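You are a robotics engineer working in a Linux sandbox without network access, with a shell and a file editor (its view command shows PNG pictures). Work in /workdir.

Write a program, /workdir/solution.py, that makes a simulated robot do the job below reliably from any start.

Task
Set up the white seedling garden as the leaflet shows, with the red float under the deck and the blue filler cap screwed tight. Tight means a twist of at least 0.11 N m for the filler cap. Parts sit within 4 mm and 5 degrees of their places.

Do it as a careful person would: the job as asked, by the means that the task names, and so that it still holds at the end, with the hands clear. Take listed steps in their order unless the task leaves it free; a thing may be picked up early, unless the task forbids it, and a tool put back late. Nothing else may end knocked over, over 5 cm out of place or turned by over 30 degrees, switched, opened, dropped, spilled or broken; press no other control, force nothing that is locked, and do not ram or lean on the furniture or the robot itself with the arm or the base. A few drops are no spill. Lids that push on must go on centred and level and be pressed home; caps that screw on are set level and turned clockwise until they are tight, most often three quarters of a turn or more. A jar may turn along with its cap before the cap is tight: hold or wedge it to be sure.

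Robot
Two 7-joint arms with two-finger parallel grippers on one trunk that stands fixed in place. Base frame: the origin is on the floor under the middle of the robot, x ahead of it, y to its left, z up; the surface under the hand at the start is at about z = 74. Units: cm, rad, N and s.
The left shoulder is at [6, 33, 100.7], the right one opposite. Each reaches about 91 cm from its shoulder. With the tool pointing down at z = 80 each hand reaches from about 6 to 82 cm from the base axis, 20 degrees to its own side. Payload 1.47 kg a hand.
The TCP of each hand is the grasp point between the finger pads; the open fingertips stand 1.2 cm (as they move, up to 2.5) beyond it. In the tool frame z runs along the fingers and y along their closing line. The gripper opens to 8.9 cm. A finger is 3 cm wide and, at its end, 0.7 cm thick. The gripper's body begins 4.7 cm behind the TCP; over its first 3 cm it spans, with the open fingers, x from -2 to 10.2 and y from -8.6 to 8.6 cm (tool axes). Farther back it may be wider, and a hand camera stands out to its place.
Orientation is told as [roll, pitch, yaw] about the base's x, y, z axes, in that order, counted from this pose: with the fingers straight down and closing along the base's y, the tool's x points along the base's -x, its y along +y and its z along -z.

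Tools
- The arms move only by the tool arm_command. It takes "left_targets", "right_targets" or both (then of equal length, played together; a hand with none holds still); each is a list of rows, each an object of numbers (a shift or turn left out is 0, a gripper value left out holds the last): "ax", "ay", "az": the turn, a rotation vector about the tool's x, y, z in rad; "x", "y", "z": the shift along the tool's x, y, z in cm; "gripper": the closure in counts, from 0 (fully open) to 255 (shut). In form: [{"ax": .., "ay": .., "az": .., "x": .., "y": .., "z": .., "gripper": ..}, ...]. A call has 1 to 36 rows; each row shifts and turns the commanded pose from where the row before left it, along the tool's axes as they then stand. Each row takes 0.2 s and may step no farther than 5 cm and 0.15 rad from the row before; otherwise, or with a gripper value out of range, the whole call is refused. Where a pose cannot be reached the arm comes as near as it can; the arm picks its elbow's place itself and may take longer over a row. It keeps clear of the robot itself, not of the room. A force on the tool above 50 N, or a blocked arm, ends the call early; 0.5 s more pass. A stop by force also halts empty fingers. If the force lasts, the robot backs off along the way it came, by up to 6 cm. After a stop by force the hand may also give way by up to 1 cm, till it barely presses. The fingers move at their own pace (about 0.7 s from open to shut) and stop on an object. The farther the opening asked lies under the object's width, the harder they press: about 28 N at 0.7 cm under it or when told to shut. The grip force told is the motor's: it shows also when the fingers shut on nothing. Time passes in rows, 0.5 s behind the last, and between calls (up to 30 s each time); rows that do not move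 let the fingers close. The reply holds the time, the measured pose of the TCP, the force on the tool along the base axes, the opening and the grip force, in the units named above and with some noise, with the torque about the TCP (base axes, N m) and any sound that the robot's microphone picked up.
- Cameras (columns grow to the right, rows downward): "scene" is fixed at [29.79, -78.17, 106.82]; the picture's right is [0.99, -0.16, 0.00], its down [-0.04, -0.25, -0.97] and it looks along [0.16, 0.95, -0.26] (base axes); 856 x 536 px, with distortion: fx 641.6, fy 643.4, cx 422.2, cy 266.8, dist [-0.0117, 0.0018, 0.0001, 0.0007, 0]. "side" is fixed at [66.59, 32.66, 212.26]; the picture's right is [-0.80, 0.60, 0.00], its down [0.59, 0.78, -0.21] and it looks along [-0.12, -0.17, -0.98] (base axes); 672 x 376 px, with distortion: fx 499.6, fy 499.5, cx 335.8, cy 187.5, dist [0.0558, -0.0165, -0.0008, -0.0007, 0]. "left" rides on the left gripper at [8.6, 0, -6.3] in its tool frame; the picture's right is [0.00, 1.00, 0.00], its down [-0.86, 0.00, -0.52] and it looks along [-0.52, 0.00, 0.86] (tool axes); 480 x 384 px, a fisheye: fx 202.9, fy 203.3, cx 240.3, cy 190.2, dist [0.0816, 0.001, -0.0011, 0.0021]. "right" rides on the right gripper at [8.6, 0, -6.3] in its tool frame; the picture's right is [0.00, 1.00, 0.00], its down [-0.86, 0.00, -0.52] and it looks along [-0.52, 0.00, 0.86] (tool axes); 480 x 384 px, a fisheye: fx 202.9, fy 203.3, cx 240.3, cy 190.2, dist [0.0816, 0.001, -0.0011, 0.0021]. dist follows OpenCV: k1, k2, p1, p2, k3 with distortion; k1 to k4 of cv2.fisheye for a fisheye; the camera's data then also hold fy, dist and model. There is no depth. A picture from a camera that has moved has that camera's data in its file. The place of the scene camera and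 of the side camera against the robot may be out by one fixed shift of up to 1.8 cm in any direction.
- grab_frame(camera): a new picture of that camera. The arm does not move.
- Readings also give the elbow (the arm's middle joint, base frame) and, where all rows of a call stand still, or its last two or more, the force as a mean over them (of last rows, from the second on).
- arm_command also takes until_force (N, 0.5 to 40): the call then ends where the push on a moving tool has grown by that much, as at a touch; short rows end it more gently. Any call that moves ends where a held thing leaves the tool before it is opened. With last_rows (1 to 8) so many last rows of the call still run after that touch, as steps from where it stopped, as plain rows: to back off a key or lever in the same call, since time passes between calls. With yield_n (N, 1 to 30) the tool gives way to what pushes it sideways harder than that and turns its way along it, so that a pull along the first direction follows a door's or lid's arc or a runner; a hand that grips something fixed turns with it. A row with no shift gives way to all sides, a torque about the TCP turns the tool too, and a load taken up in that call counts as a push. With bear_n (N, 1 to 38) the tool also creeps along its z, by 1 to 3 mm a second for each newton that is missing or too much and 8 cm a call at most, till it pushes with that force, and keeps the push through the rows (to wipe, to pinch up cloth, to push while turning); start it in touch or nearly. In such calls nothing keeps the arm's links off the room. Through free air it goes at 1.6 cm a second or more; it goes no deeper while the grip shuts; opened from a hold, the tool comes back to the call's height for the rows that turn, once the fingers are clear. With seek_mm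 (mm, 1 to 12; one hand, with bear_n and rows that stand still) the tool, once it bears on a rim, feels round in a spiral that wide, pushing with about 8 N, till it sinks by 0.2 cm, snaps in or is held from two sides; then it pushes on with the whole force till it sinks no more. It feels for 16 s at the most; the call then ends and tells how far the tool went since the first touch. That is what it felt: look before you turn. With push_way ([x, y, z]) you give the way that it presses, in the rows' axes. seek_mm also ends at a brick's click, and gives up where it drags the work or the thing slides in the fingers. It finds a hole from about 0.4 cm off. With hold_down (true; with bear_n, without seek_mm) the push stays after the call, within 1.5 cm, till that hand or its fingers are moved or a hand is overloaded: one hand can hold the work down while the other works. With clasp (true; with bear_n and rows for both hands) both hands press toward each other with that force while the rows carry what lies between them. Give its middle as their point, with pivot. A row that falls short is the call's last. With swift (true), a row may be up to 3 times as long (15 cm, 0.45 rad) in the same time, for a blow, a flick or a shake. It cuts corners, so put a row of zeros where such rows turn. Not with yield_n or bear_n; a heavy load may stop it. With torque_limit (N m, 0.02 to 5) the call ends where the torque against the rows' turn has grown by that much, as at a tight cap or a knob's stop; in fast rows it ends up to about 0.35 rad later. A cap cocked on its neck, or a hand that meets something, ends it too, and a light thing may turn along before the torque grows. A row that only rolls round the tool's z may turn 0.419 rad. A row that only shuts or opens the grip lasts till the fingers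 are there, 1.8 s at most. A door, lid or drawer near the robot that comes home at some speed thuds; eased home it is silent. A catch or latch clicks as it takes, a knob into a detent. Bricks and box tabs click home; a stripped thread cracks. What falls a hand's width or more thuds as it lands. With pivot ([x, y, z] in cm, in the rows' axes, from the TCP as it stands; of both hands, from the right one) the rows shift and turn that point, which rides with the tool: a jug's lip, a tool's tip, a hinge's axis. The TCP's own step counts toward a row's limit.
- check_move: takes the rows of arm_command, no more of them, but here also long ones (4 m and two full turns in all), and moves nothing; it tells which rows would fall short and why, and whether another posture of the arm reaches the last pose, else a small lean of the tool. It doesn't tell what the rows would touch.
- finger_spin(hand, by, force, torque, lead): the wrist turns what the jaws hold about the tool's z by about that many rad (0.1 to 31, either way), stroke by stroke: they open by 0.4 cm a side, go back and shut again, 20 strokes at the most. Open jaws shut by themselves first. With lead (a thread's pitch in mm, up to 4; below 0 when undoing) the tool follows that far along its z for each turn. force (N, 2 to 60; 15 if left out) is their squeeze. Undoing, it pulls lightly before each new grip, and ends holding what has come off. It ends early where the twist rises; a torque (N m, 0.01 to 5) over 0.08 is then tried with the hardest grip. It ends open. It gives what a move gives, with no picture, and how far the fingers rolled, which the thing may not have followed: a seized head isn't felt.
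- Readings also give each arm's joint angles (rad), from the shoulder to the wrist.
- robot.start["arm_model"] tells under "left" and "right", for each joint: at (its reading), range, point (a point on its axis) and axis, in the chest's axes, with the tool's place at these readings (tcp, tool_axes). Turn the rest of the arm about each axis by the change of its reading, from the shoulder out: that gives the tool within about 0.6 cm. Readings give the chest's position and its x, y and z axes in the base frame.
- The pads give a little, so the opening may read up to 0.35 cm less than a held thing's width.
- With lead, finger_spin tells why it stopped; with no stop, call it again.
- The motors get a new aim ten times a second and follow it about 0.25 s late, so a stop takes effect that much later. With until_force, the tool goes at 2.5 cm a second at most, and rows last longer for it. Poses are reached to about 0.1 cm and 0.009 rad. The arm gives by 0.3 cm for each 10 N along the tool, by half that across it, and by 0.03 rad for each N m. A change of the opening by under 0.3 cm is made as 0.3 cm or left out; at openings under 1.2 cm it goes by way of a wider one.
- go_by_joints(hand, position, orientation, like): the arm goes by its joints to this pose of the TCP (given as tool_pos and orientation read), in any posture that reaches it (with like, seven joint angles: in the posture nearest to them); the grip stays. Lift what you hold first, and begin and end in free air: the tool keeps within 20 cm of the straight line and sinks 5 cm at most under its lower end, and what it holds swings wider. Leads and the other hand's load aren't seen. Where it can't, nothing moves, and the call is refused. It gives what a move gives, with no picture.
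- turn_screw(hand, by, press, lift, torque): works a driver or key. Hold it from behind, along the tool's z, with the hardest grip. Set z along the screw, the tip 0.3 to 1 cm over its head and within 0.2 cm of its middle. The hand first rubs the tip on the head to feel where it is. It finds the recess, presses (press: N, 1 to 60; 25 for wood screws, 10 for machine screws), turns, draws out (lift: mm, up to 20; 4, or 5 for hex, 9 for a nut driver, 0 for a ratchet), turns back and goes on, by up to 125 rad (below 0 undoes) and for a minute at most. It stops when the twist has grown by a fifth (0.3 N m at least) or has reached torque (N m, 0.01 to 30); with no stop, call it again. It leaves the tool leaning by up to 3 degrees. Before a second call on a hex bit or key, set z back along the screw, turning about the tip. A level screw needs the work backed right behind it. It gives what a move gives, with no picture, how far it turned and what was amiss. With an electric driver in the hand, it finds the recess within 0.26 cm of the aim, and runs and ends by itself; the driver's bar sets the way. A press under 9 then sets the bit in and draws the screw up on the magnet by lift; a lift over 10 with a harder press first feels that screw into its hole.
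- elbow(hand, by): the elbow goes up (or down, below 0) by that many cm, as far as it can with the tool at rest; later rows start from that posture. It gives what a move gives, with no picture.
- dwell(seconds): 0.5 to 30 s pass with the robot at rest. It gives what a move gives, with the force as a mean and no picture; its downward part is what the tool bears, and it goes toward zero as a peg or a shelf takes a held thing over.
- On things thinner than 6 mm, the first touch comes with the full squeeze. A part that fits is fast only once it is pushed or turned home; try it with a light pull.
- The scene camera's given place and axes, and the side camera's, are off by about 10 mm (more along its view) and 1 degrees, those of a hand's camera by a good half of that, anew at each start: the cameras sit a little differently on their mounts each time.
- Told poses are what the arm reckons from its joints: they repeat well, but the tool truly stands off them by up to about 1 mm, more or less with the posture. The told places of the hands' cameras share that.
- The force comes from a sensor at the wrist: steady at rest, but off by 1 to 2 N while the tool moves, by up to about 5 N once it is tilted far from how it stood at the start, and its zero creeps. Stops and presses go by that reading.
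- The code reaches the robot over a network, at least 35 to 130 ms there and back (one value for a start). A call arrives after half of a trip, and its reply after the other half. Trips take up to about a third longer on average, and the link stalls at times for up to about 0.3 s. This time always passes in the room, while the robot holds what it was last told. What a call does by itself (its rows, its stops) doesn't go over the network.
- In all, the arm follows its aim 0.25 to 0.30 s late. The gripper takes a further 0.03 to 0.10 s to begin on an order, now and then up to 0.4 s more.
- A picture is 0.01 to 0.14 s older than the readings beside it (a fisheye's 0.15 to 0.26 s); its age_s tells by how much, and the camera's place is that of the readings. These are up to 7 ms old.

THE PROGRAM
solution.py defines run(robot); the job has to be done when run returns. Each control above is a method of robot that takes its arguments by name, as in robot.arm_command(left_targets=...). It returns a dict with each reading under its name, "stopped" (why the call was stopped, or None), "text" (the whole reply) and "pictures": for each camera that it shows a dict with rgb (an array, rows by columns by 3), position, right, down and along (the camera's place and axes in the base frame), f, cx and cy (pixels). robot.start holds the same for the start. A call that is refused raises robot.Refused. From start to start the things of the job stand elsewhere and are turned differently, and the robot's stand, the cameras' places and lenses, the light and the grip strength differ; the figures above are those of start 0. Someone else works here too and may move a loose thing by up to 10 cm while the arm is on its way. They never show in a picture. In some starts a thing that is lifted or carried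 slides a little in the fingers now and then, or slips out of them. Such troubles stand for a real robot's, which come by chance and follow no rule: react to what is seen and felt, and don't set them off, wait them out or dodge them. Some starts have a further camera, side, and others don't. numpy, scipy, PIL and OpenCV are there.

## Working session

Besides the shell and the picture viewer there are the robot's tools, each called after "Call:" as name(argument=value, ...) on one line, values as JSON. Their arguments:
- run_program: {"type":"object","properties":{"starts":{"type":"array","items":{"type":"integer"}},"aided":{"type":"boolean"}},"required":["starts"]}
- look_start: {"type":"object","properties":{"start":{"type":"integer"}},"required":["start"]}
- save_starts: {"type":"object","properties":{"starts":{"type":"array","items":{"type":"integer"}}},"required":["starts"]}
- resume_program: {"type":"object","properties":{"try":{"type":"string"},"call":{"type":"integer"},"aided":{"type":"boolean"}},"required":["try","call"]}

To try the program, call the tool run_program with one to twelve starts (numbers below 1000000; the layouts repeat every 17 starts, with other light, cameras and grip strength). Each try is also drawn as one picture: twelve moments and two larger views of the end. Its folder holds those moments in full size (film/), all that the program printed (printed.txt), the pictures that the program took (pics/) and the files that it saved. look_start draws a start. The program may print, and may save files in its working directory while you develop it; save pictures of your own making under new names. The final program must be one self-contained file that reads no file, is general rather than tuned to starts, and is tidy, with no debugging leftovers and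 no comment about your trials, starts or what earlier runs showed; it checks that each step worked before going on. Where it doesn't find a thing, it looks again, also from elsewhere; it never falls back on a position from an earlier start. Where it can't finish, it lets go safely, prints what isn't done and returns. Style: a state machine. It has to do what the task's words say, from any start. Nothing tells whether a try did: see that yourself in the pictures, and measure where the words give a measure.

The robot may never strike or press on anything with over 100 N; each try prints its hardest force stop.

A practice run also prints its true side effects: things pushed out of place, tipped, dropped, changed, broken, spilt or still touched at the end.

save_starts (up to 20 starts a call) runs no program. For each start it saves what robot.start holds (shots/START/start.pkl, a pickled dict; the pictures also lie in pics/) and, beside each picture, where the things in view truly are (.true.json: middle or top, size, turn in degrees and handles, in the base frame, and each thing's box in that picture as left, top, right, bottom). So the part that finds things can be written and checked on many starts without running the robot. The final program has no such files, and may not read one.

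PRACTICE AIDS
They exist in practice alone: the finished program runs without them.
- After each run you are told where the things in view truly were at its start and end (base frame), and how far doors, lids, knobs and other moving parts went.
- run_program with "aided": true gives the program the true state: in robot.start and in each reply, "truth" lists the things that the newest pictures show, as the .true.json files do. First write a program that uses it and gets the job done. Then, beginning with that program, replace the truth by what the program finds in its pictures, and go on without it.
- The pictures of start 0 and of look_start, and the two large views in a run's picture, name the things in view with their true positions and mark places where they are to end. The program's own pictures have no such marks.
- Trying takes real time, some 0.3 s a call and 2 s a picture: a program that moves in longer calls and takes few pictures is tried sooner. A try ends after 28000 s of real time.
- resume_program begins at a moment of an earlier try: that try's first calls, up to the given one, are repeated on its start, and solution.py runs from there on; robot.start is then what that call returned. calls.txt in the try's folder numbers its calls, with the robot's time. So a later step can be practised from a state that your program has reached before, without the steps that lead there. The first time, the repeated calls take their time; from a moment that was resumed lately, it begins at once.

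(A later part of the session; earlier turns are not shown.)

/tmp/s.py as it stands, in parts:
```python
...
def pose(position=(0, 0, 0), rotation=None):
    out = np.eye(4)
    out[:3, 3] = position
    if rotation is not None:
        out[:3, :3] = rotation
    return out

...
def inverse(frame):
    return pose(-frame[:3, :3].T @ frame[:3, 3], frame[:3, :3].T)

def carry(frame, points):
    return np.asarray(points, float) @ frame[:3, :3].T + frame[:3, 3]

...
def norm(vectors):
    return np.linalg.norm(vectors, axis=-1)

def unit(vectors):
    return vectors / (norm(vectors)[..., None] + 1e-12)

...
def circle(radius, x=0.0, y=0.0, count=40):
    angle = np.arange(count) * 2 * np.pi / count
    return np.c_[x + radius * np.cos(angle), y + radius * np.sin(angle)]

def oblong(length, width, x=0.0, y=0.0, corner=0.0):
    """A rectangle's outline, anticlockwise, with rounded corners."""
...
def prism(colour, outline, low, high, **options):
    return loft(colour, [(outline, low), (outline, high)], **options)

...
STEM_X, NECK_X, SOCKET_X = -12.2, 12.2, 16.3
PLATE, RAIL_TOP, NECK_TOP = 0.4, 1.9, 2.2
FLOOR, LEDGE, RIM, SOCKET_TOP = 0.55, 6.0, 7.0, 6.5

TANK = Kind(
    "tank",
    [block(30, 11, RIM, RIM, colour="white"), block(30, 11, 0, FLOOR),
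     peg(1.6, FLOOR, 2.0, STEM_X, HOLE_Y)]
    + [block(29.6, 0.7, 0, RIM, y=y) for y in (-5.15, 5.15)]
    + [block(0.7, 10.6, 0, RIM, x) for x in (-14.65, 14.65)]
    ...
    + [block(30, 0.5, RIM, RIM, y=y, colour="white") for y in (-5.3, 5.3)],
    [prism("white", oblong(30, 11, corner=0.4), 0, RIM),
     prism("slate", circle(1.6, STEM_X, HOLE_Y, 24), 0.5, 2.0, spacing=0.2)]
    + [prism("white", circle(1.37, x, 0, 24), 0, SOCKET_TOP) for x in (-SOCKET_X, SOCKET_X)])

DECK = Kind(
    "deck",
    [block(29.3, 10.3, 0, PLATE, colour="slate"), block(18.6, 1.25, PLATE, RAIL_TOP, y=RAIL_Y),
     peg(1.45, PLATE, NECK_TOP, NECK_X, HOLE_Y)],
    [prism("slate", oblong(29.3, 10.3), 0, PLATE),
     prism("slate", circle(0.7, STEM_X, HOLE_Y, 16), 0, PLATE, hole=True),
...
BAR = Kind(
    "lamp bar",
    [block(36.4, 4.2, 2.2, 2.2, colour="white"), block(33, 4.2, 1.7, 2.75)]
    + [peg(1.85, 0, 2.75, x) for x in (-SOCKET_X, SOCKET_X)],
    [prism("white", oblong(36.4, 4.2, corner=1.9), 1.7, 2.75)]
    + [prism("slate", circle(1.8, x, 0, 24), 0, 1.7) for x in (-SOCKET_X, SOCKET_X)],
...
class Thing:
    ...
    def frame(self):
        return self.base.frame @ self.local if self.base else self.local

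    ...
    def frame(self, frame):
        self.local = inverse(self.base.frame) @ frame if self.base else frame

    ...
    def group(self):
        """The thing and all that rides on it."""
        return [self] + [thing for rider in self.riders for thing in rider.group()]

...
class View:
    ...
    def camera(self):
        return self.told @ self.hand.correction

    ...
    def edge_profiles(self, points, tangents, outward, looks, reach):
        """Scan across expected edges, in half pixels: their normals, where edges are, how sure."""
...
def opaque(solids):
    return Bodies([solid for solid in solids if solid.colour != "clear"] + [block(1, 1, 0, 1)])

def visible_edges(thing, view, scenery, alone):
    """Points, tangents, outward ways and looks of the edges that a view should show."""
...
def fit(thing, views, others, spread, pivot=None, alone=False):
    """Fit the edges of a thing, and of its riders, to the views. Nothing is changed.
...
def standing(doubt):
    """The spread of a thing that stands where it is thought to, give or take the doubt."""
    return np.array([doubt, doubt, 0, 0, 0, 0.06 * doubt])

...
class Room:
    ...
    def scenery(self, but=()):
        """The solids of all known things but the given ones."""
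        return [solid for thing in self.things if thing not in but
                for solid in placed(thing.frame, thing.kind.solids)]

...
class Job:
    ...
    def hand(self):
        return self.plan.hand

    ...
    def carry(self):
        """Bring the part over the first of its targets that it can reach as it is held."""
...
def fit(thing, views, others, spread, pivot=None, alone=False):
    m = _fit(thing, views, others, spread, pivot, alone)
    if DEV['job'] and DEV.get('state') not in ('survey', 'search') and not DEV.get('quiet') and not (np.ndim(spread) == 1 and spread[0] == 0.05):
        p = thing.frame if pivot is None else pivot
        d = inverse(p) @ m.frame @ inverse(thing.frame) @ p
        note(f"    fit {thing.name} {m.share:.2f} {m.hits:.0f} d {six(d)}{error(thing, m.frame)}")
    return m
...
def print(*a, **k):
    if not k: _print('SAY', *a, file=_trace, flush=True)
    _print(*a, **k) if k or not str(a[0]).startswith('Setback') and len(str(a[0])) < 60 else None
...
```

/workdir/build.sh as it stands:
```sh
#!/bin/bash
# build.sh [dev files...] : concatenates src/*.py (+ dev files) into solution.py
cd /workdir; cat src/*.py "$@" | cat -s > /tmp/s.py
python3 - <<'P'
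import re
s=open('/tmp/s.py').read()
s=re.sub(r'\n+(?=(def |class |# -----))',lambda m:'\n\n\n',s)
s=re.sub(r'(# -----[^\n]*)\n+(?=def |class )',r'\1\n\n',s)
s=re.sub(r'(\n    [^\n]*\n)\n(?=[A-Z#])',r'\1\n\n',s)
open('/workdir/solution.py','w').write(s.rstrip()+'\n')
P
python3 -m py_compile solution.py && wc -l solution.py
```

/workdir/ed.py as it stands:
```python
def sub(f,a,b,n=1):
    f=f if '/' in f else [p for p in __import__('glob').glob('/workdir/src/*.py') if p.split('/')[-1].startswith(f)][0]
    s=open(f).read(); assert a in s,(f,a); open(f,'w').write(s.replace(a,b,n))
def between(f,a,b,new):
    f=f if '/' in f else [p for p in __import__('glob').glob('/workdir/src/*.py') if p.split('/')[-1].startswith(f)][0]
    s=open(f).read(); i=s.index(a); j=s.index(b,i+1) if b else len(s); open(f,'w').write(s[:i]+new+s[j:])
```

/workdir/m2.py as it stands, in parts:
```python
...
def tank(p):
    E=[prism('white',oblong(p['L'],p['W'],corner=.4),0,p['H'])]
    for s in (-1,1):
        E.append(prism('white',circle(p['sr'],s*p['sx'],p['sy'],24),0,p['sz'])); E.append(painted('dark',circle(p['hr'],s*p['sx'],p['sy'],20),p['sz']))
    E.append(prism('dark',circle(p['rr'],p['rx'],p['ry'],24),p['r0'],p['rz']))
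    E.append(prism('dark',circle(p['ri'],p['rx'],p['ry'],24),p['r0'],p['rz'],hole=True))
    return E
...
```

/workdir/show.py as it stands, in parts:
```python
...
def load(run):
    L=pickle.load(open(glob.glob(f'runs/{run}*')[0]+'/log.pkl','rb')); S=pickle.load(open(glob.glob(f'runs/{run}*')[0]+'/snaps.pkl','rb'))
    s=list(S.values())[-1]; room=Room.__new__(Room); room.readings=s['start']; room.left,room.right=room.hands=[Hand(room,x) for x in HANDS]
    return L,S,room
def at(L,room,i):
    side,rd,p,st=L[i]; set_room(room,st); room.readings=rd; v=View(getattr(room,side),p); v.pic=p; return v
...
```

```bash
cd /workdir && cat > x1.py <<'E'
from show import *
from collections import defaultdict
R=defaultdict(list)
for run in ['026_start%d'%s for s in (73,74,75,76,77,78)]:
    L,S,room=load(run)
    for i in range(20,len(L),2):
        T=L[i][2].get('truth')
        if not T: continue
        T=T['things'] if isinstance(T,dict) else T
        tt=[t for t in T if 'tank' in t['name']]
        v=at(L,room,i); tank=room.tank
        if not tt or not tank or norm(v.camera[:3,3]-tank.middle)>32: continue
        f=tank.frame.copy(); f[:2,3]=tt[0]['centre'][:2]; tank.frame=f
        B=opaque(room.scenery())
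        for th in [tank]+[t for t in tank.riders if t.kind is DECK]:
            p,*r=visible_edges(th,v,B,True)
            if len(p)<8: continue
            n,pl,su=v.edge_profiles(p,*r,8)
            k=np.argmax(su*np.exp(-.5*(pl/4)**2),1); a=np.arange(len(p)); off=pl[a,k]*norm(p-v.camera[:3,3])/205; s=su[a,k]
            q=carry(inverse(th.frame),p); eye=carry(inverse(th.frame),v.camera[:3,3])
            for x,o,w,pp in zip(q,off,s,p):
                if w<.5: continue
                el=np.degrees(np.arcsin(unit(eye-x)[2]))
                if th is tank:
                    part='sock' if abs(x[0])>15.05 else 'long' if abs(x[1])>5.45 else 'end' if abs(x[0])>14.9 else 'ring' if abs(x[1])<3 else 'corner'
                    z='bot' if x[2]<.01 else 'top' if x[2]>6.49 else 'mid'
                else:
                    part='d-out' if abs(x[1])>5.1 or abs(x[0])>14.6 else 'slot' if x[2]>1.85 and x[1]<-3 else 'neck' if x[2]>2.1 else 'hole'; z='bot' if x[2]<.01 else 'top'
                    if part=='slot': z='near' if (x[1]+3.8)*(eye[1]+3.8)>0 else 'far'; z+='' if abs(abs(x[1]+3.8)-.3)<.01 else '-end'
                R[part,z,int(el//25)*25].append(o)
for k in sorted(R):
    if len(R[k])>60: print(k,len(R[k]),np.percentile(R[k],[25,50,75]))
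E
python3 x1.py; python3 - <<'E'
import pickle
L=pickle.load(open('/workdir/runs/026_start74/log.pkl','rb'))
print([t for t in L[40][2]['truth'] if 'tank' in t['name'] or 'deck' in t['name']] if isinstance(L[40][2]['truth'],list) else L[40][2]['truth'].keys())
E
```

```text
('corner', 'mid', 25) 806 [-0.13 -0.05  0.02]
('corner', 'mid', 50) 520 [-0.15 -0.08  0.  ]
('corner', 'mid', 75) 84 [-0.11 -0.09  0.02]
('corner', 'top', 25) 424 [-0.1  -0.04  0.03]
('corner', 'top', 50) 178 [-0.11 -0.05  0.  ]
('end', 'bot', 25) 164 [-0.43 -0.36 -0.2 ]
('end', 'bot', 50) 544 [-0.24 -0.09  0.04]
('end', 'bot', 75) 534 [-0.06 -0.    0.03]
('end', 'mid', 25) 289 [-0.1  -0.02  0.11]
('end', 'mid', 50) 1192 [-0.05 -0.01  0.07]
('end', 'mid', 75) 503 [-0.04  0.01  0.05]
('end', 'top', 0) 210 [-0.02  0.1   0.25]
('end', 'top', 25) 4518 [-0.04  0.05  0.12]
('end', 'top', 50) 2121 [-0.03  0.05  0.1 ]
('end', 'top', 75) 294 [-0.01  0.05  0.23]
('hole', 'top', 25) 1195 [0.01 0.08 0.15]
('hole', 'top', 50) 949 [-0.05  0.03  0.1 ]
('hole', 'top', 75) 149 [-0.05 -0.01  0.06]
('long', 'bot', 0) 74 [-0.5  -0.1  -0.02]
('long', 'bot', 25) 2122 [-0.31 -0.15 -0.06]
('long', 'bot', 50) 5876 [-0.21 -0.11 -0.04]
('long', 'bot', 75) 1568 [-0.08 -0.04  0.  ]
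('long', 'mid', 25) 976 [-0.06  0.    0.05]
('long', 'mid', 50) 467 [-0.06 -0.02  0.02]
('long', 'mid', 75) 187 [-0.12 -0.03  0.04]
('long', 'top', 0) 205 [0.03 0.13 0.3 ]
('long', 'top', 25) 8305 [-0.02  0.05  0.12]
('long', 'top', 50) 6632 [-0.03  0.05  0.1 ]
('long', 'top', 75) 1472 [-0.04  0.01  0.09]
('neck', 'top', 25) 114 [-0.06 -0.01  0.03]
('ring', 'mid', 50) 90 [-0.57 -0.04  0.2 ]
('slot', 'far', 25) 1806 [-0.09  0.03  0.13]
('slot', 'far', 50) 1555 [-0.09  0.01  0.09]
('slot', 'far', 75) 76 [-0.01  0.05  0.18]
('slot', 'far-end', 25) 297 [-0.12 -0.05  0.04]
('slot', 'far-end', 50) 285 [-0.12 -0.05  0.06]
('slot', 'near', 25) 1614 [-0.16 -0.01  0.06]
('slot', 'near', 50) 1741 [-0.09  0.01  0.07]
('slot', 'near', 75) 84 [-0.12 -0.08  0.08]
('slot', 'near-end', 25) 384 [-0.13 -0.06  0.04]
('slot', 'near-end', 50) 351 [-0.11 -0.04  0.06]
('sock', 'bot', 25) 72 [-0.24 -0.18 -0.13]
('sock', 'bot', 50) 292 [-0.19 -0.1  -0.01]
('sock', 'bot', 75) 277 [-0.1  -0.03  0.05]
('sock', 'mid', 25) 865 [-0.08 -0.    0.09]
('sock', 'mid', 50) 1648 [-0.07 -0.    0.07]
('sock', 'mid', 75) 720 [-0.08 -0.01  0.06]
('sock', 'top', 0) 82 [0.03 0.15 0.19]
('sock', 'top', 25) 2071 [0.   0.06 0.12]
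('sock', 'top', 50) 1040 [-0.03  0.03  0.09]
('sock', 'top', 75) 350 [-0.05  0.02  0.09]
[{'name': 'garden tank', 'centre': [73.2, 4.8, 77.5], 'size': [35.3, 11.0, 7.0], 'yaw': -91.0, 'tilt': 0, 'foot_top_z': [74.0, 81.0]}, {'name': 'garden deck', 'centre': [73.3, 4.8, 81.1], 'size': [29.3, 10.3, 2.2], 'yaw': -91.0, 'tilt': 0, 'foot_top_z': [80.0, 82.2]}]
```

```bash
cd /workdir && cat > x2.py <<'E'
from show import *
import re
def mk(b,t,s): return TANK._replace(edges=[prism("white", oblong(30, 11, corner=0.4), b, t), TANK.edges[1]]+[prism("white", circle(1.37, x, 0, 24), b, s) for x in (-SOCKET_X, SOCKET_X)])
K=[mk(0,7,6.5),mk(.2,7,6.5),mk(.2,7.07,6.57),mk(.25,7.1,6.6)]
E=[]
for run in ['026_start%d'%s for s in (73,74,75,76,77,78)]:
    L,S,room=load(run); st=None; pics=[]
    for l in open(f'runs/{run}/trace.txt'):
        if l[0]=='[': st=l.split()[1]; first=True
        elif l.startswith('  pic') and st=='AIM':
            if not first: pics.append(int(l.split()[1]))
            first=False
    for i in pics:
        T=L[i][2].get('truth'); tt=[t for t in T or [] if 'tank' in t['name']]
        v0=at(L,room,i-1); v=at(L,room,i); tank=room.tank
        if not tt or any(r.kind in (DECK,BAR) for r in v.hand.riders): continue
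        row=[]
        for tank.kind in K:
            f=tank.frame
            m=fit(tank,[v0,v],room.scenery(tank.group()),standing(.3),pose(tank.middle)); row.append([*(m.frame[:2,3]-tt[0]['centre'][:2]),m.share])
        E.append((int(run[-2:]),row))
for s in range(73,79):
    a=np.array([r for k,r in E if k==s]); print(s,len(a),'mean',a.mean(0).ravel(),'\n      sd  ',a.std(0).ravel())
a=np.array([r for k,r in E]); print(np.sqrt((a**2).mean(0)).round(3).tolist(),np.abs(a).max(0))
E
python3 x2.py
```

```text
73 16 mean [0.02 0.1  0.74 0.02 0.1  0.74 0.03 0.11 0.76 0.03 0.12 0.76] 
      sd   [0.05 0.05 0.06 0.05 0.04 0.05 0.05 0.04 0.06 0.05 0.05 0.06]
74 18 mean [0.06 0.02 0.74 0.03 0.01 0.75 0.03 0.01 0.76 0.03 0.02 0.77] 
      sd   [0.12 0.06 0.09 0.08 0.04 0.07 0.08 0.02 0.07 0.07 0.03 0.07]
75 16 mean [-0.08 -0.01  0.74 -0.07 -0.01  0.75 -0.07 -0.01  0.77 -0.06 -0.01  0.77] 
      sd   [0.08 0.06 0.09 0.06 0.05 0.08 0.06 0.04 0.08 0.06 0.04 0.08]
76 16 mean [0.07 0.04 0.7  0.07 0.04 0.7  0.08 0.04 0.71 0.08 0.04 0.71] 
      sd   [0.06 0.04 0.06 0.06 0.03 0.06 0.05 0.03 0.06 0.05 0.03 0.07]
77 16 mean [ 0.02 -0.07  0.77  0.02 -0.07  0.78  0.03 -0.07  0.78  0.03 -0.07  0.78] 
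      sd   [0.05 0.07 0.05 0.06 0.07 0.05 0.06 0.07 0.05 0.06 0.07 0.05]
78 16 mean [-0.07  0.08  0.79 -0.07  0.07  0.79 -0.07  0.08  0.79 -0.07  0.08  0.78] 
      sd   [0.05 0.05 0.04 0.04 0.04 0.05 0.04 0.04 0.05 0.04 0.04 0.05]
[[0.094, 0.081, 0.751], [0.081, 0.077, 0.755], [0.08, 0.078, 0.766], [0.078, 0.08, 0.763]] [[0.3  0.17 0.88]
 [0.23 0.18 0.89]
 [0.22 0.19 0.9 ]
 [0.2  0.19 0.91]]
```

```bash
cd /workdir && python3 - <<'E'
from ed import *
sub('d','FLOOR, LEDGE, RIM, SOCKET_TOP = 0.55, 6.0, 7.0, 6.5','FOOT, FLOOR, LEDGE, RIM, SOCKET_TOP = 0.2, 0.55, 6.0, 7.07, 6.57')
sub('d','prism("white", oblong(30, 11, corner=0.4), 0, RIM)','prism("white", oblong(30, 11, corner=0.4), FOOT, RIM)')
sub('d','prism("white", circle(1.37, x, 0, 24), 0, SOCKET_TOP)','prism("white", circle(1.37, x, 0, 24), FOOT, SOCKET_TOP)')
E
./build.sh dev/log.py
```

```text
2089 solution.py
```

Call:
run_program(starts=[79,80,81,82,83,84,85,86,87,88,89], aided=true)

```text
start 79: the program ran to its end; ended at 1169 s after 807 calls; force stops 0; side effects: none; picture: runs/028_start79/film.png
truly, at the start (base frame, cm): garden tank middle [68.5, 5.6, 77.5], turned -85.0 degrees; level float middle [47.8, -23.5, 78.1], turned -86.0 degrees; garden deck middle [44.0, 0.0, 75.1], turned 88.0 degrees; net cup middle [70.9, 29.6, 76.5], turned -70.0 degrees; seedling plug middle [65.7, 44.8, 76.6], turned 165.0 degrees; clear dome middle [51.2, 44.1, 76.3], turned 73.0 degrees; kale marker middle [58.6, -22.2, 77.5], turned -85.0 degrees; net cup middle [42.6, 28.0, 76.5], turned -80.0 degrees; seedling plug middle [44.4, 20.9, 76.6], turned -165.0 degrees; clear dome middle [41.3, 40.3, 76.3], turned 61.0 degrees; basil marker middle [63.6, -21.7, 77.5], turned -85.0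 degrees; net cup middle [72.4, 52.9, 76.5], turned 92.0 degrees; seedling plug middle [52.6, 32.2, 76.6], turned 17.0 degrees; clear dome middle [57.6, 52.4, 76.3], turned 107.0 degrees; chard marker middle [53.6, -22.6, 77.5], turned -85.0 degrees; lamp post middle [69.9, -18.5, 83.5], turned -85.0 degrees
truly, at the end (base frame, cm): garden tank middle [68.6, 5.8, 77.5], turned -85.0 degrees; level float middle [68.7, 18.0, 78.7], turned -65.0 degrees; garden deck middle [68.6, 5.9, 81.1], turned -85.0 degrees; net cup middle [69.1, 12.7, 79.2], turned -96.0 degrees; seedling plug middle [70.4, -0.7, 79.7], turned -129.0 degrees; clear dome middle [69.2, 12.7, 83.1], turned 33.0 degrees; kale marker middle [64.2, 12.3, 83.0], turned -85.0 degrees; net cup middle [69.7, 6.1, 79.2], turned 152.0 degrees; seedling plug middle [69.2, 12.8, 79.7], turned -158.0 degrees; clear dome middle [69.7, 6.2, 83.1], turned 6.0 degrees; basil marker middle [64.8, 5.6, 83.0], turned 95.0 degrees; net cup middle [70.3, -0.8, 79.2], turned 23.0 degrees; seedling plug middle [69.7, 6.1, 79.7], turned -7.0 degrees; clear dome middle [70.3, -0.8, 83.1], turned 66.0 degrees; chard marker middle [65.4, -1.3, 83.0], turned -85.0 degrees; lamp post middle [70.0, -10.4, 85.5], turned -85.0 degrees
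The garden is set up.

start 80: the program ran to its end; ended at 336 s after 199 calls; force stops 0; side effects: none; picture: runs/028_start80/film.png
truly, at the start (base frame, cm): garden tank middle [70.8, -5.7, 77.5], turned -91.0 degrees; level float middle [45.0, -33.5, 78.1], turned -44.0 degrees; garden deck middle [47.2, -5.0, 75.1], turned -89.0 degrees; net cup middle [51.3, 21.4, 76.5], turned -20.0 degrees; seedling plug middle [53.7, 39.5, 76.6], turned 63.0 degrees; clear dome middle [56.0, 31.7, 76.3], turned 50.0 degrees; kale marker middle [57.5, -32.8, 77.5], turned -80.0 degrees; net cup middle [88.8, 27.6, 76.5], turned -84.0 degrees; seedling plug middle [82.2, 21.1, 76.6], turned -158.0 degrees; clear dome middle [62.9, 42.1, 76.3], turned -177.0 degrees; basil marker middle [62.4, -31.9, 77.5], turned -80.0 degrees; net cup middle [69.2, 18.6, 76.5], turned 145.0 degrees; seedling plug middle [66.6, 28.4, 76.6], turned 19.0 degrees; clear dome middle [71.0, 40.9, 76.3], turned -152.0 degrees; chard marker middle [52.6, -33.7, 77.5], turned -80.0 degrees; lamp post middle [68.4, -28.1, 83.5], turned -80.0 degrees
truly, at the end (base frame, cm): garden tank middle [70.8, -5.7, 77.5], turned -91.0 degrees; level float middle [72.2, 6.5, 78.7], turned -90.0 degrees; garden deck middle [46.9, -4.9, 75.1], turned -89.0 degrees; net cup middle [51.3, 21.4, 76.5], turned -20.0 degrees; seedling plug middle [53.7, 39.5, 76.6], turned 63.0 degrees; clear dome middle [56.0, 31.7, 76.3], turned 50.0 degrees; kale marker middle [57.5, -32.8, 77.5], turned -80.0 degrees; net cup middle [88.8, 27.6, 76.5], turned -84.0 degrees; seedling plug middle [82.2, 21.1, 76.6], turned -158.0 degrees; clear dome middle [62.9, 42.1, 76.3], turned -177.0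 degrees; basil marker middle [62.4, -31.9, 77.5], turned -80.0 degrees; net cup middle [69.2, 18.6, 76.5], turned 145.0 degrees; seedling plug middle [66.6, 28.4, 76.6], turned 19.0 degrees; clear dome middle [71.0, 40.9, 76.3], turned -152.0 degrees; chard marker middle [52.6, -33.7, 77.5], turned -80.0 degrees; lamp post middle [68.4, -28.1, 83.5], turned -80.0 degrees

start 81: the program ran to its end; ended at 1318 s after 854 calls; force stops 0; side effects: none; picture: runs/028_start81/film.png
truly, at the start (base frame, cm): garden tank middle [72.6, 2.5, 77.5], turned -85.0 degrees; level float middle [53.5, -24.4, 78.1], turned -87.0 degrees; garden deck middle [48.3, 3.7, 75.1], turned -88.0 degrees; net cup middle [47.2, 26.6, 76.5], turned -141.0 degrees; seedling plug middle [66.0, 41.0, 76.6], turned 90.0 degrees; clear dome middle [73.6, 41.1, 76.3], turned 150.0 degrees; kale marker middle [63.7, -23.1, 77.5], turned -93.0 degrees; net cup middle [46.6, 40.2, 76.5], turned 103.0 degrees; seedling plug middle [72.4, 33.2, 76.6], turned 74.0 degrees; clear dome middle [61.9, 32.3, 76.3], turned 98.0 degrees; basil marker middle [68.7, -23.4, 77.5], turned -93.0 degrees; net cup middle [71.1, 55.3, 76.5], turned 172.0 degrees; seedling plug middle [44.4, 49.4, 76.6], turned -149.0 degrees; clear dome middle [81.6, 42.7, 76.3], turned 95.0 degrees; chard marker middle [58.7, -22.8, 77.5], turned -93.0 degrees; lamp post middle [75.4, -21.1, 83.5], turned -93.0 degrees
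truly, at the end (base frame, cm): garden tank middle [72.4, 2.6, 77.5], turned -86.0 degrees; level float middle [72.8, 14.8, 78.7], turned -142.0 degrees; garden deck middle [72.4, 2.6, 81.1], turned -86.0 degrees; net cup middle [73.1, 9.5, 79.2], turned -139.0 degrees; seedling plug middle [73.6, 2.6, 79.7], turned 138.0 degrees; clear dome middle [73.5, 2.5, 83.1], turned 94.0 degrees; kale marker middle [68.2, 9.1, 83.0], turned -87.0 degrees; net cup middle [73.6, 2.6, 79.2], turned 105.0 degrees; seedling plug middle [73.2, 9.5, 79.7], turned 121.0 degrees; clear dome middle [73.1, 9.5, 83.1], turned 70.0 degrees; basil marker middle [68.7, 2.4, 83.0], turned 94.0 degrees; net cup middle [74.0, -4.2, 79.2], turned 100.0 degrees; seedling plug middle [74.1, -4.2, 79.7], turned 53.0 degrees; clear dome middle [74.0, -4.2, 83.1], turned 82.0 degrees; chard marker middle [69.1, -4.4, 83.0], turned -86.0 degrees; lamp post middle [73.5, -13.7, 85.5], turned -86.0 degrees
The garden is set up.

start 82: the program ran to its end; ended at 1069 s after 725 calls; force stops 0; side effects: none; picture: runs/028_start82/film.png
truly, at the start (base frame, cm): garden tank middle [67.0, -8.3, 77.5], turned -96.0 degrees; level float middle [49.6, -39.1, 78.1], turned -54.0 degrees; garden deck middle [43.4, -3.2, 75.1], turned -87.0 degrees; net cup middle [42.4, 19.5, 76.5], turned 170.0 degrees; seedling plug middle [88.9, 15.9, 76.6], turned -39.0 degrees; clear dome middle [50.6, 37.8, 76.3], turned -143.0 degrees; kale marker middle [59.8, -36.3, 77.5], turned -95.0 degrees; net cup middle [55.6, 27.1, 76.5], turned 86.0 degrees; seedling plug middle [47.0, 28.2, 76.6], turned 122.0 degrees; clear dome middle [60.5, 37.7, 76.3], turned 93.0 degrees; basil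 marker middle [64.7, -36.7, 77.5], turned -95.0 degrees; net cup middle [76.1, 15.9, 76.5], turned -85.0 degrees; seedling plug middle [55.4, 17.2, 76.6], turned -25.0 degrees; clear dome middle [79.9, 29.5, 76.3], turned 152.0 degrees; chard marker middle [54.8, -35.9, 77.5], turned -95.0 degrees; lamp post middle [71.5, -34.5, 83.5], turned -95.0 degrees
truly, at the end (base frame, cm): garden tank middle [67.1, -8.2, 77.5], turned -96.0 degrees; level float middle [69.5, 3.8, 78.7], turned -89.0 degrees; garden deck middle [67.2, -8.2, 81.1], turned -96.0 degrees; net cup middle [68.4, -8.3, 79.2], turned -79.0 degrees; seedling plug middle [68.5, -8.3, 79.7], turned -70.0 degrees; clear dome middle [67.6, -15.2, 83.1], turned 73.0 degrees; kale marker middle [64.1, -1.0, 83.0], turned 84.0 degrees; net cup middle [67.7, -15.2, 79.2], turned -39.0 degrees; seedling plug middle [67.7, -15.3, 79.7], turned -24.0 degrees; clear dome middle [68.4, -8.3, 83.1], turned -47.0 degrees; basil marker middle [63.4, -7.8, 83.0], turned -96.0 degrees; net cup middle [69.0, -1.5, 79.2], turned -76.0 degrees; seedling plug middle [69.0, -1.6, 79.7], turned 20.0 degrees; clear dome middle [69.0, -1.6, 83.1], turned 103.0 degrees; chard marker middle [62.7, -14.5, 83.0], turned -96.0 degrees; lamp post middle [65.5, -24.4, 85.5], turned -81.0 degrees
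The garden is set up.

start 83: the program ran to its end; ended at 1556 s after 1171 calls; force stops 0; side effects: none; picture: runs/028_start83/film.png
truly, at the start (base frame, cm): garden tank middle [68.0, -7.9, 77.5], turned -87.0 degrees; level float middle [81.9, -31.0, 78.1], turned 82.0 degrees; garden deck middle [43.3, -13.3, 75.1], turned -90.0 degrees; net cup middle [69.3, 16.5, 76.5], turned 159.0 degrees; seedling plug middle [62.7, 34.3, 76.6], turned 91.0 degrees; clear dome middle [47.7, 23.5, 76.3], turned -73.0 degrees; kale marker middle [57.2, -32.5, 77.5], turned -90.0 degrees; net cup middle [57.6, 22.9, 76.5], turned -21.0 degrees; seedling plug middle [45.5, 35.1, 76.6], turned 1.0 degrees; clear dome middle [69.1, 27.4, 76.3], turned -146.0 degrees; basil marker middle [62.2, -32.4, 77.5], turned -90.0 degrees; net cup middle [39.8, 26.1, 76.5], turned 99.0 degrees; seedling plug middle [82.6, 36.1, 76.6], turned 90.0 degrees; clear dome middle [43.3, 44.5, 76.3], turned -72.0 degrees; chard marker middle [52.2, -32.5, 77.5], turned -90.0 degrees; lamp post middle [68.8, -29.7, 83.5], turned -90.0 degrees
truly, at the end (base frame, cm): garden tank middle [68.0, -8.0, 77.5], turned -87.0 degrees; level float middle [68.6, 4.2, 78.7], turned 85.0 degrees; garden deck middle [68.1, -8.0, 81.1], turned -87.0 degrees; net cup middle [68.9, -1.3, 79.2], turned 162.0 degrees; seedling plug middle [69.0, -1.3, 79.7], turned 45.0 degrees; clear dome middle [69.3, -8.1, 83.1], turned 175.0 degrees; kale marker middle [64.0, -1.4, 83.0], turned 93.0 degrees; net cup middle [69.3, -8.0, 79.2], turned 73.0 degrees; seedling plug middle [69.7, -14.8, 79.7], turned 5.0 degrees; clear dome middle [68.9, -1.3, 83.1], turned -174.0 degrees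; basil marker middle [64.4, -8.2, 83.0], turned -87.0 degrees; net cup middle [69.6, -14.7, 79.2], turned -175.0 degrees; seedling plug middle [69.3, -8.1, 79.7], turned 64.0 degrees; clear dome middle [69.6, -14.8, 83.1], turned 134.0 degrees; chard marker middle [64.7, -15.1, 83.0], turned -87.0 degrees; lamp post middle [68.9, -24.3, 85.5], turned -93.0 degrees
The garden is set up.

start 84: the program ran to its end; ended at 1210 s after 861 calls; force stops 0; side effects: none; picture: runs/028_start84/film.png
truly, at the start (base frame, cm): garden tank middle [62.6, -12.4, 77.5], turned -96.0 degrees; level float middle [43.3, -28.2, 78.1], turned 149.0 degrees; garden deck middle [38.5, -8.7, 75.1], turned -88.0 degrees; net cup middle [40.7, 17.4, 76.5], turned -168.0 degrees; seedling plug middle [34.2, 29.5, 76.6], turned 6.0 degrees; clear dome middle [42.0, 28.7, 76.3], turned 117.0 degrees; kale marker middle [53.4, -37.8, 77.5], turned -97.0 degrees; net cup middle [42.8, 37.6, 76.5], turned -105.0 degrees; seedling plug middle [73.3, 35.2, 76.6], turned 114.0 degrees; clear dome middle [68.6, 23.5, 76.3], turned 68.0 degrees; basil marker middle [58.4, -38.4, 77.5], turned -97.0 degrees; net cup middle [57.8, 26.1, 76.5], turned -43.0 degrees; seedling plug middle [60.7, 17.0, 76.6], turned -172.0 degrees; clear dome middle [53.1, 12.6, 76.3], turned -7.0 degrees; chard marker middle [48.5, -37.2, 77.5], turned -97.0 degrees; lamp post middle [65.3, -36.6, 83.5], turned -97.0 degrees
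truly, at the end (base frame, cm): garden tank middle [62.5, -12.4, 77.5], turned -97.0 degrees; level float middle [65.0, -0.5, 78.7], turned -158.0 degrees; garden deck middle [62.5, -12.4, 81.1], turned -96.0 degrees; net cup middle [64.3, -5.9, 79.2], turned 57.0 degrees; seedling plug middle [62.8, -19.3, 79.7], turned 75.0 degrees; clear dome middle [62.8, -19.3, 83.1], turned -40.0 degrees; kale marker middle [59.5, -5.2, 83.0], turned 84.0 degrees; net cup middle [62.9, -19.4, 79.2], turned 141.0 degrees; seedling plug middle [63.5, -12.6, 79.7], turned 60.0 degrees; clear dome middle [63.6, -12.5, 83.1], turned 18.0 degrees; basil marker middle [58.7, -12.0, 83.0], turned -96.0 degrees; net cup middle [63.5, -12.6, 79.2], turned -48.0 degrees; seedling plug middle [64.3, -5.8, 79.7], turned -102.0 degrees; clear dome middle [64.3, -5.9, 83.1], turned -28.0 degrees; chard marker middle [58.0, -18.7, 83.0], turned -96.0 degrees; lamp post middle [60.6, -28.6, 85.5], turned -96.0 degrees
The garden is set up.

start 85: the program ran to its end; ended at 1159 s after 782 calls; force stops 0; side effects: none; picture: runs/028_start85/film.png
truly, at the start (base frame, cm): garden tank middle [57.1, -2.5, 77.5], turned 82.0 degrees; level float middle [35.6, -22.7, 78.1], turned -84.0 degrees; garden deck middle [33.3, -1.2, 75.1], turned -85.0 degrees; net cup middle [55.5, 36.4, 76.5], turned -81.0 degrees; seedling plug middle [31.8, 20.7, 76.6], turned -78.0 degrees; clear dome middle [39.5, 22.6, 76.3], turned 67.0 degrees; kale marker middle [47.9, -28.1, 77.5], turned -93.0 degrees; net cup middle [49.4, 26.0, 76.5], turned 179.0 degrees; seedling plug middle [61.9, 40.8, 76.6], turned 84.0 degrees; clear dome middle [62.8, 34.4, 76.3], turned 96.0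 degrees; basil marker middle [52.9, -28.3, 77.5], turned -93.0 degrees; net cup middle [57.2, 26.1, 76.5], turned -52.0 degrees; seedling plug middle [71.7, 27.9, 76.6], turned 22.0 degrees; clear dome middle [59.0, 48.4, 76.3], turned 87.0 degrees; chard marker middle [42.9, -27.9, 77.5], turned -93.0 degrees; lamp post middle [59.6, -26.0, 83.5], turned -93.0 degrees
truly, at the end (base frame, cm): garden tank middle [56.9, -2.2, 77.5], turned 83.0 degrees; level float middle [54.2, -14.2, 78.7], turned -137.0 degrees; garden deck middle [56.8, -2.1, 81.1], turned 83.0 degrees; net cup middle [54.9, -8.8, 79.2], turned -121.0 degrees; seedling plug middle [56.3, 4.8, 79.7], turned -76.0 degrees; clear dome middle [56.4, 4.8, 83.1], turned 60.0 degrees; kale marker middle [59.7, -9.3, 83.0], turned -97.0 degrees; net cup middle [55.7, -2.0, 79.2], turned 158.0 degrees; seedling plug middle [54.9, -8.8, 79.7], turned 38.0 degrees; clear dome middle [55.8, -2.0, 83.1], turned 74.0 degrees; basil marker middle [60.6, -2.7, 83.0], turned -97.0 degrees; net cup middle [56.4, 4.8, 79.2], turned -30.0 degrees; seedling plug middle [55.7, -2.1, 79.7], turned -3.0 degrees; clear dome middle [54.9, -8.8, 83.1], turned 20.0 degrees; chard marker middle [61.4, 4.1, 83.0], turned -97.0 degrees; lamp post middle [54.8, -18.3, 85.5], turned -82.0 degrees
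The garden is set up.

start 86: the program ran to its end; ended at 1463 s after 1047 calls; force stops 0; side effects: none; picture: runs/028_start86/film.png
truly, at the start (base frame, cm): garden tank middle [63.3, -11.5, 77.5], turned -89.0 degrees; level float middle [38.7, -28.8, 78.1], turned 73.0 degrees; garden deck middle [39.5, -10.0, 75.1], turned -90.0 degrees; net cup middle [37.3, 21.5, 76.5], turned -102.0 degrees; seedling plug middle [38.4, 12.4, 76.6], turned 114.0 degrees; clear dome middle [38.7, 37.7, 76.3], turned -8.0 degrees; kale marker middle [52.6, -38.5, 77.5], turned -86.0 degrees; net cup middle [57.5, 26.4, 76.5], turned -126.0 degrees; seedling plug middle [32.2, 9.4, 76.6], turned -176.0 degrees; clear dome middle [45.9, 27.5, 76.3], turned 3.0 degrees; basil marker middle [57.6, -38.2, 77.5], turned -86.0 degrees; net cup middle [60.2, 13.4, 76.5], turned -74.0 degrees; seedling plug middle [68.3, 40.6, 76.6], turned 67.0 degrees; clear dome middle [51.6, 15.1, 76.3], turned 12.0 degrees; chard marker middle [47.7, -38.8, 77.5], turned -86.0 degrees; lamp post middle [64.1, -35.1, 83.5], turned -86.0 degrees
truly, at the end (base frame, cm): garden tank middle [63.5, -11.4, 77.5], turned -88.0 degrees; level float middle [61.4, 1.7, 77.7], turned 79.0 degrees; garden deck middle [63.5, -11.4, 81.1], turned -88.0 degrees; net cup middle [65.0, -18.2, 79.2], turned 2.0 degrees; seedling plug middle [64.3, -4.5, 79.7], turned -97.0 degrees; clear dome middle [64.9, -18.2, 83.1], turned -142.0 degrees; kale marker middle [59.5, -4.8, 83.0], turned 92.0 degrees; net cup middle [64.8, -11.3, 79.2], turned 135.0 degrees; seedling plug middle [64.8, -11.3, 79.7], turned 144.0 degrees; clear dome middle [64.7, -11.3, 83.1], turned -130.0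 degrees; basil marker middle [59.7, -11.6, 83.0], turned -88.0 degrees; net cup middle [64.3, -4.5, 79.2], turned -74.0 degrees; seedling plug middle [65.0, -18.1, 79.7], turned -62.0 degrees; clear dome middle [64.3, -4.5, 83.1], turned -14.0 degrees; chard marker middle [59.9, -18.3, 83.0], turned -88.0 degrees; lamp post middle [64.1, -27.7, 85.5], turned -73.0 degrees
The garden is set up.

start 87: the program ran to its end; ended at 774 s after 511 calls; force stops 0; side effects: garden deck on the floor; garden cap on the floor; picture: runs/028_start87/film.png
truly, at the start (base frame, cm): garden tank middle [68.7, -10.6, 77.5], turned -93.0 degrees; level float middle [50.0, -27.3, 78.1], turned 56.0 degrees; garden deck middle [45.8, -7.7, 75.1], turned -89.0 degrees; net cup middle [78.5, 36.0, 76.5], turned 84.0 degrees; seedling plug middle [44.4, 29.1, 76.6], turned -170.0 degrees; clear dome middle [63.4, 19.8, 76.3], turned 75.0 degrees; kale marker middle [52.6, -35.9, 77.5], turned -91.0 degrees; net cup middle [41.3, 37.8, 76.5], turned 55.0 degrees; seedling plug middle [70.3, 16.9, 76.6], turned 82.0 degrees; clear dome middle [80.4, 13.5, 76.3], turned 56.0 degrees; basil marker middle [57.6, -35.9, 77.5], turned -91.0 degrees; net cup middle [49.1, 15.6, 76.5], turned -176.0 degrees; seedling plug middle [56.1, 26.5, 76.6], turned 116.0 degrees; clear dome middle [55.3, 38.6, 76.3], turned 85.0 degrees; chard marker middle [47.6, -35.8, 77.5], turned -91.0 degrees; lamp post middle [64.2, -33.3, 83.5], turned -91.0 degrees
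truly, at the end (base frame, cm): garden tank middle [68.6, -10.6, 77.5], turned -93.0 degrees; level float middle [70.5, 1.5, 78.7], turned 9.0 degrees; garden deck middle [7.0, -32.1, 1.1], turned -143.0 degrees; net cup middle [78.5, 36.0, 76.5], turned 84.0 degrees; seedling plug middle [44.4, 29.1, 76.6], turned -170.0 degrees; clear dome middle [63.4, 19.8, 76.3], turned 75.0 degrees; kale marker middle [52.6, -35.9, 77.5], turned -91.0 degrees; net cup middle [41.3, 37.8, 76.5], turned 55.0 degrees; seedling plug middle [70.3, 16.9, 76.6], turned 82.0 degrees; clear dome middle [80.4, 13.5, 76.3], turned 56.0 degrees; basil marker middle [57.6, -35.9, 77.5], turned -91.0 degrees; net cup middle [49.1, 15.6, 76.5], turned -176.0 degrees; seedling plug middle [56.1, 26.5, 76.6], turned 116.0 degrees; clear dome middle [55.3, 38.6, 76.3], turned 85.0 degrees; chard marker middle [47.6, -35.8, 77.5], turned -91.0 degrees; lamp post middle [64.2, -33.3, 83.5], turned -91.0 degrees
No hand has a way to take the cap.

start 88: the program ran to its end; ended at 269 s after 160 calls; force stops 0; side effects: none; picture: runs/028_start88/film.png
truly, at the start (base frame, cm): garden tank middle [67.4, -6.4, 77.5], turned -98.0 degrees; level float middle [43.9, -24.7, 78.1], turned 142.0 degrees; garden deck middle [42.6, -2.8, 75.1], turned -91.0 degrees; net cup middle [46.6, 18.3, 76.5], turned -80.0 degrees; seedling plug middle [47.7, 30.0, 76.6], turned -159.0 degrees; clear dome middle [44.0, 41.7, 76.3], turned 122.0 degrees; kale marker middle [56.0, -34.5, 77.5], turned -92.0 degrees; net cup middle [40.0, 29.0, 76.5], turned 166.0 degrees; seedling plug middle [62.2, 30.2, 76.6], turned -37.0 degrees; clear dome middle [55.5, 45.7, 76.3], turned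 -114.0 degrees; basil marker middle [61.0, -34.6, 77.5], turned -92.0 degrees; net cup middle [64.7, 20.0, 76.5], turned -91.0 degrees; seedling plug middle [75.8, 25.6, 76.6], turned 69.0 degrees; clear dome middle [82.6, 34.4, 76.3], turned 125.0 degrees; chard marker middle [51.0, -34.4, 77.5], turned -92.0 degrees; lamp post middle [67.6, -32.1, 83.5], turned -92.0 degrees
truly, at the end (base frame, cm): garden tank middle [67.4, -6.4, 77.5], turned -98.0 degrees; level float middle [70.2, 5.6, 78.7], turned 89.0 degrees; garden deck middle [67.4, -6.4, 81.1], turned -98.0 degrees; net cup middle [46.6, 18.3, 76.5], turned -80.0 degrees; seedling plug middle [47.7, 30.0, 76.6], turned -159.0 degrees; clear dome middle [44.0, 41.7, 76.3], turned 122.0 degrees; kale marker middle [56.0, -34.5, 77.5], turned -92.0 degrees; net cup middle [40.0, 29.0, 76.5], turned 166.0 degrees; seedling plug middle [62.2, 30.2, 76.6], turned -37.0 degrees; clear dome middle [55.5, 45.7, 76.3], turned -114.0 degrees; basil marker middle [61.0, -34.6, 77.5], turned -92.0 degrees; net cup middle [64.7, 20.0, 76.5], turned -91.0 degrees; seedling plug middle [75.8, 25.6, 76.6], turned 69.0 degrees; clear dome middle [82.6, 34.4, 76.3], turned 125.0 degrees; chard marker middle [51.0, -34.4, 77.5], turned -92.0 degrees; lamp post middle [67.6, -32.1, 83.5], turned -92.0 degrees
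No hand has a way to take the cap.

start 89: the program ran to its end; ended at 1037 s after 753 calls; force stops 0; side effects: none; picture: runs/028_start89/film.png
truly, at the start (base frame, cm): garden tank middle [62.9, 3.7, 77.5], turned -84.0 degrees; level float middle [34.9, -14.2, 78.1], turned 172.0 degrees; garden deck middle [38.8, 7.3, 75.1], turned -91.0 degrees; net cup middle [43.2, 28.5, 76.5], turned -95.0 degrees; seedling plug middle [48.7, 37.7, 76.6], turned 138.0 degrees; clear dome middle [34.6, 33.7, 76.3], turned 69.0 degrees; kale marker middle [52.9, -21.5, 77.5], turned -94.0 degrees; net cup middle [57.5, 31.0, 76.5], turned -61.0 degrees; seedling plug middle [70.3, 31.3, 76.6], turned -143.0 degrees; clear dome middle [76.3, 42.7, 76.3], turned 78.0 degrees; basil marker middle [57.9, -21.8, 77.5], turned -94.0 degrees; net cup middle [49.9, 48.8, 76.5], turned -36.0 degrees; seedling plug middle [61.9, 39.8, 76.6], turned 109.0 degrees; clear dome middle [36.4, 53.1, 76.3], turned -147.0 degrees; chard marker middle [47.9, -21.2, 77.5], turned -94.0 degrees; lamp post middle [64.7, -19.5, 83.5], turned -94.0 degrees
truly, at the end (base frame, cm): garden tank middle [62.9, 3.7, 77.5], turned -84.0 degrees; level float middle [62.8, 15.9, 78.7], turned -137.0 degrees; garden deck middle [62.9, 3.8, 81.1], turned -84.0 degrees; net cup middle [64.1, 3.9, 79.2], turned -132.0 degrees; seedling plug middle [64.7, -2.9, 79.7], turned 100.0 degrees; clear dome middle [64.0, 4.0, 83.1], turned 44.0 degrees; kale marker middle [58.4, 10.2, 83.0], turned -84.0 degrees; net cup middle [63.4, 10.6, 79.2], turned -88.0 degrees; seedling plug middle [63.4, 10.5, 79.7], turned -165.0 degrees; clear dome middle [63.3, 10.6, 83.1], turned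 52.0 degrees; basil marker middle [59.2, 3.4, 83.0], turned -84.0 degrees; net cup middle [64.8, -2.9, 79.2], turned -57.0 degrees; seedling plug middle [64.1, 3.9, 79.7], turned 70.0 degrees; clear dome middle [64.8, -2.9, 83.1], turned 172.0 degrees; chard marker middle [59.9, -3.4, 83.0], turned -84.0 degrees; lamp post middle [64.5, -12.5, 85.5], turned -84.0 degrees
The garden is set up.
```

```bash
cd /workdir; ./sum.py 028 80 86 87 88 | cut -c1-170
```

```text
== 028_start80
  104 CARR p28 deck right tilt 0.15: SAY Setback: there is no way to put the deck anywhere
  105 EXAMINE deck right tilt 0.15
  117 CARR p32 deck right tilt 0.15: SAY Setback: there is no way to put the deck anywhere
  118 EXAMINE deck right tilt 0.15
  130 CARR p36 deck right tilt 0.15: SAY Setback: there is no way to put the deck anywhere
  131 EXAMINE deck right tilt 0.15
  131 EXAM p40 deck right tilt 0.15: SAY Setback: the tank isn't where it was
  144 SEAR p44 deck right tilt 0.15: PIN tank True [70.81 -5.87 77.27] lean 0.00 e [0. -0.2 -0.]
  156 EXAMINE deck right tilt 0.15
  168 CARR p48 deck right tilt 0.15: SAY Setback: there is no way to put the deck anywhere
  169 EXAMINE deck right tilt 0.15
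  181 CARR p52 deck right tilt 0.15: SAY Setback: there is no way to put the deck anywhere
  182 EXAMINE deck right tilt 0.15
  194 CARR p56 deck right tilt 0.15: SAY Setback: there is no way to put the deck anywhere
  194 FINI p56 deck right tilt 0.15: SAY Not done: deck, filler cap, net cup at the float's end, net cup in the middle, net cup at the cap's end, p
== 028_start86
  154 TIGH p38 filler cap right tilt 0.00: SAY Setback: the cap doesn't get tight
  347 EXAMINE filler cap right tilt 0.00
  357 AIM p42 filler cap right tilt 0.00: SAY Setback: the cap seems to have slid in the fingers
  360 EXAMINE filler cap right tilt 0.00
  370 AIM p46 filler cap right tilt 0.00: SAY Setback: the cap seems to have slid in the fingers
  373 EXAMINE filler cap right tilt 0.00
  389 PUT_DOWN filler cap right tilt 0.00
  394 SEAR p56 filler cap right tilt 0.00: PIN cap True [39.68 -10.17 75.65] lean 0.05
  535 CHEC p70 net cup cap left tilt 0.38: DOUBT net cup 1
  green marker right tilt 0.00: 3 tries
  1046 FINI p174 lamp bar right tilt 0.00: SAY The garden is set up.
== 028_start87
  155 TIGH p38 filler cap right tilt 0.00: SAY Setback: the cap doesn't get tight
  324 EXAMINE filler cap right tilt 0.00
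  351 EXAMINE filler cap right tilt 0.00
  424 SEAT p62 filler cap right tilt 0.00: SAY Setback: the filler cap doesn't go in
  429 EXAMINE filler cap right tilt 0.00
  450 PUT_DOWN filler cap right tilt 0.00
  455 SEAR p67 filler cap right tilt 0.00: ! [('heard', 'thud, thud, thud, thud')]
  455 SEAR p77 filler cap right tilt 0.00: PIN cap False [85.29 -44.74 74.88] lean 3.14
  455 SEAR p84 filler cap right tilt 0.00: PIN cap True [94.79 -43.93 75.76] lean 1.57
  511 CHOO p84 filler cap right tilt 0.00: SAY No hand has a way to take the cap.
  511 FINI p84 filler cap right tilt 0.00: SAY Not done: filler cap, net cup at the float's end, net cup in the middle, net cup at the cap's end, plug at
  filler cap right tilt 0.00: 8 tries
== 028_start88
  133 DRAW filler cap right tilt 0.38 DRAW
  133 DRAW p35 filler cap right tilt 0.38 DRAW: SAY Setback: the cap isn't where it was
  140 SEAR p40 filler cap right tilt 0.38 DRAW: PIN cap True [83.78 -31.87 75.76] lean 1.57
  159 CHOO p40 filler cap right tilt 0.38 DRAW: SAY No hand has a way to take the cap.
  159 FINI p40 filler cap right tilt 0.38 DRAW: SAY Not done: filler cap, net cup at the float's end, net cup in the middle, net cup at the cap's end, plug at
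```

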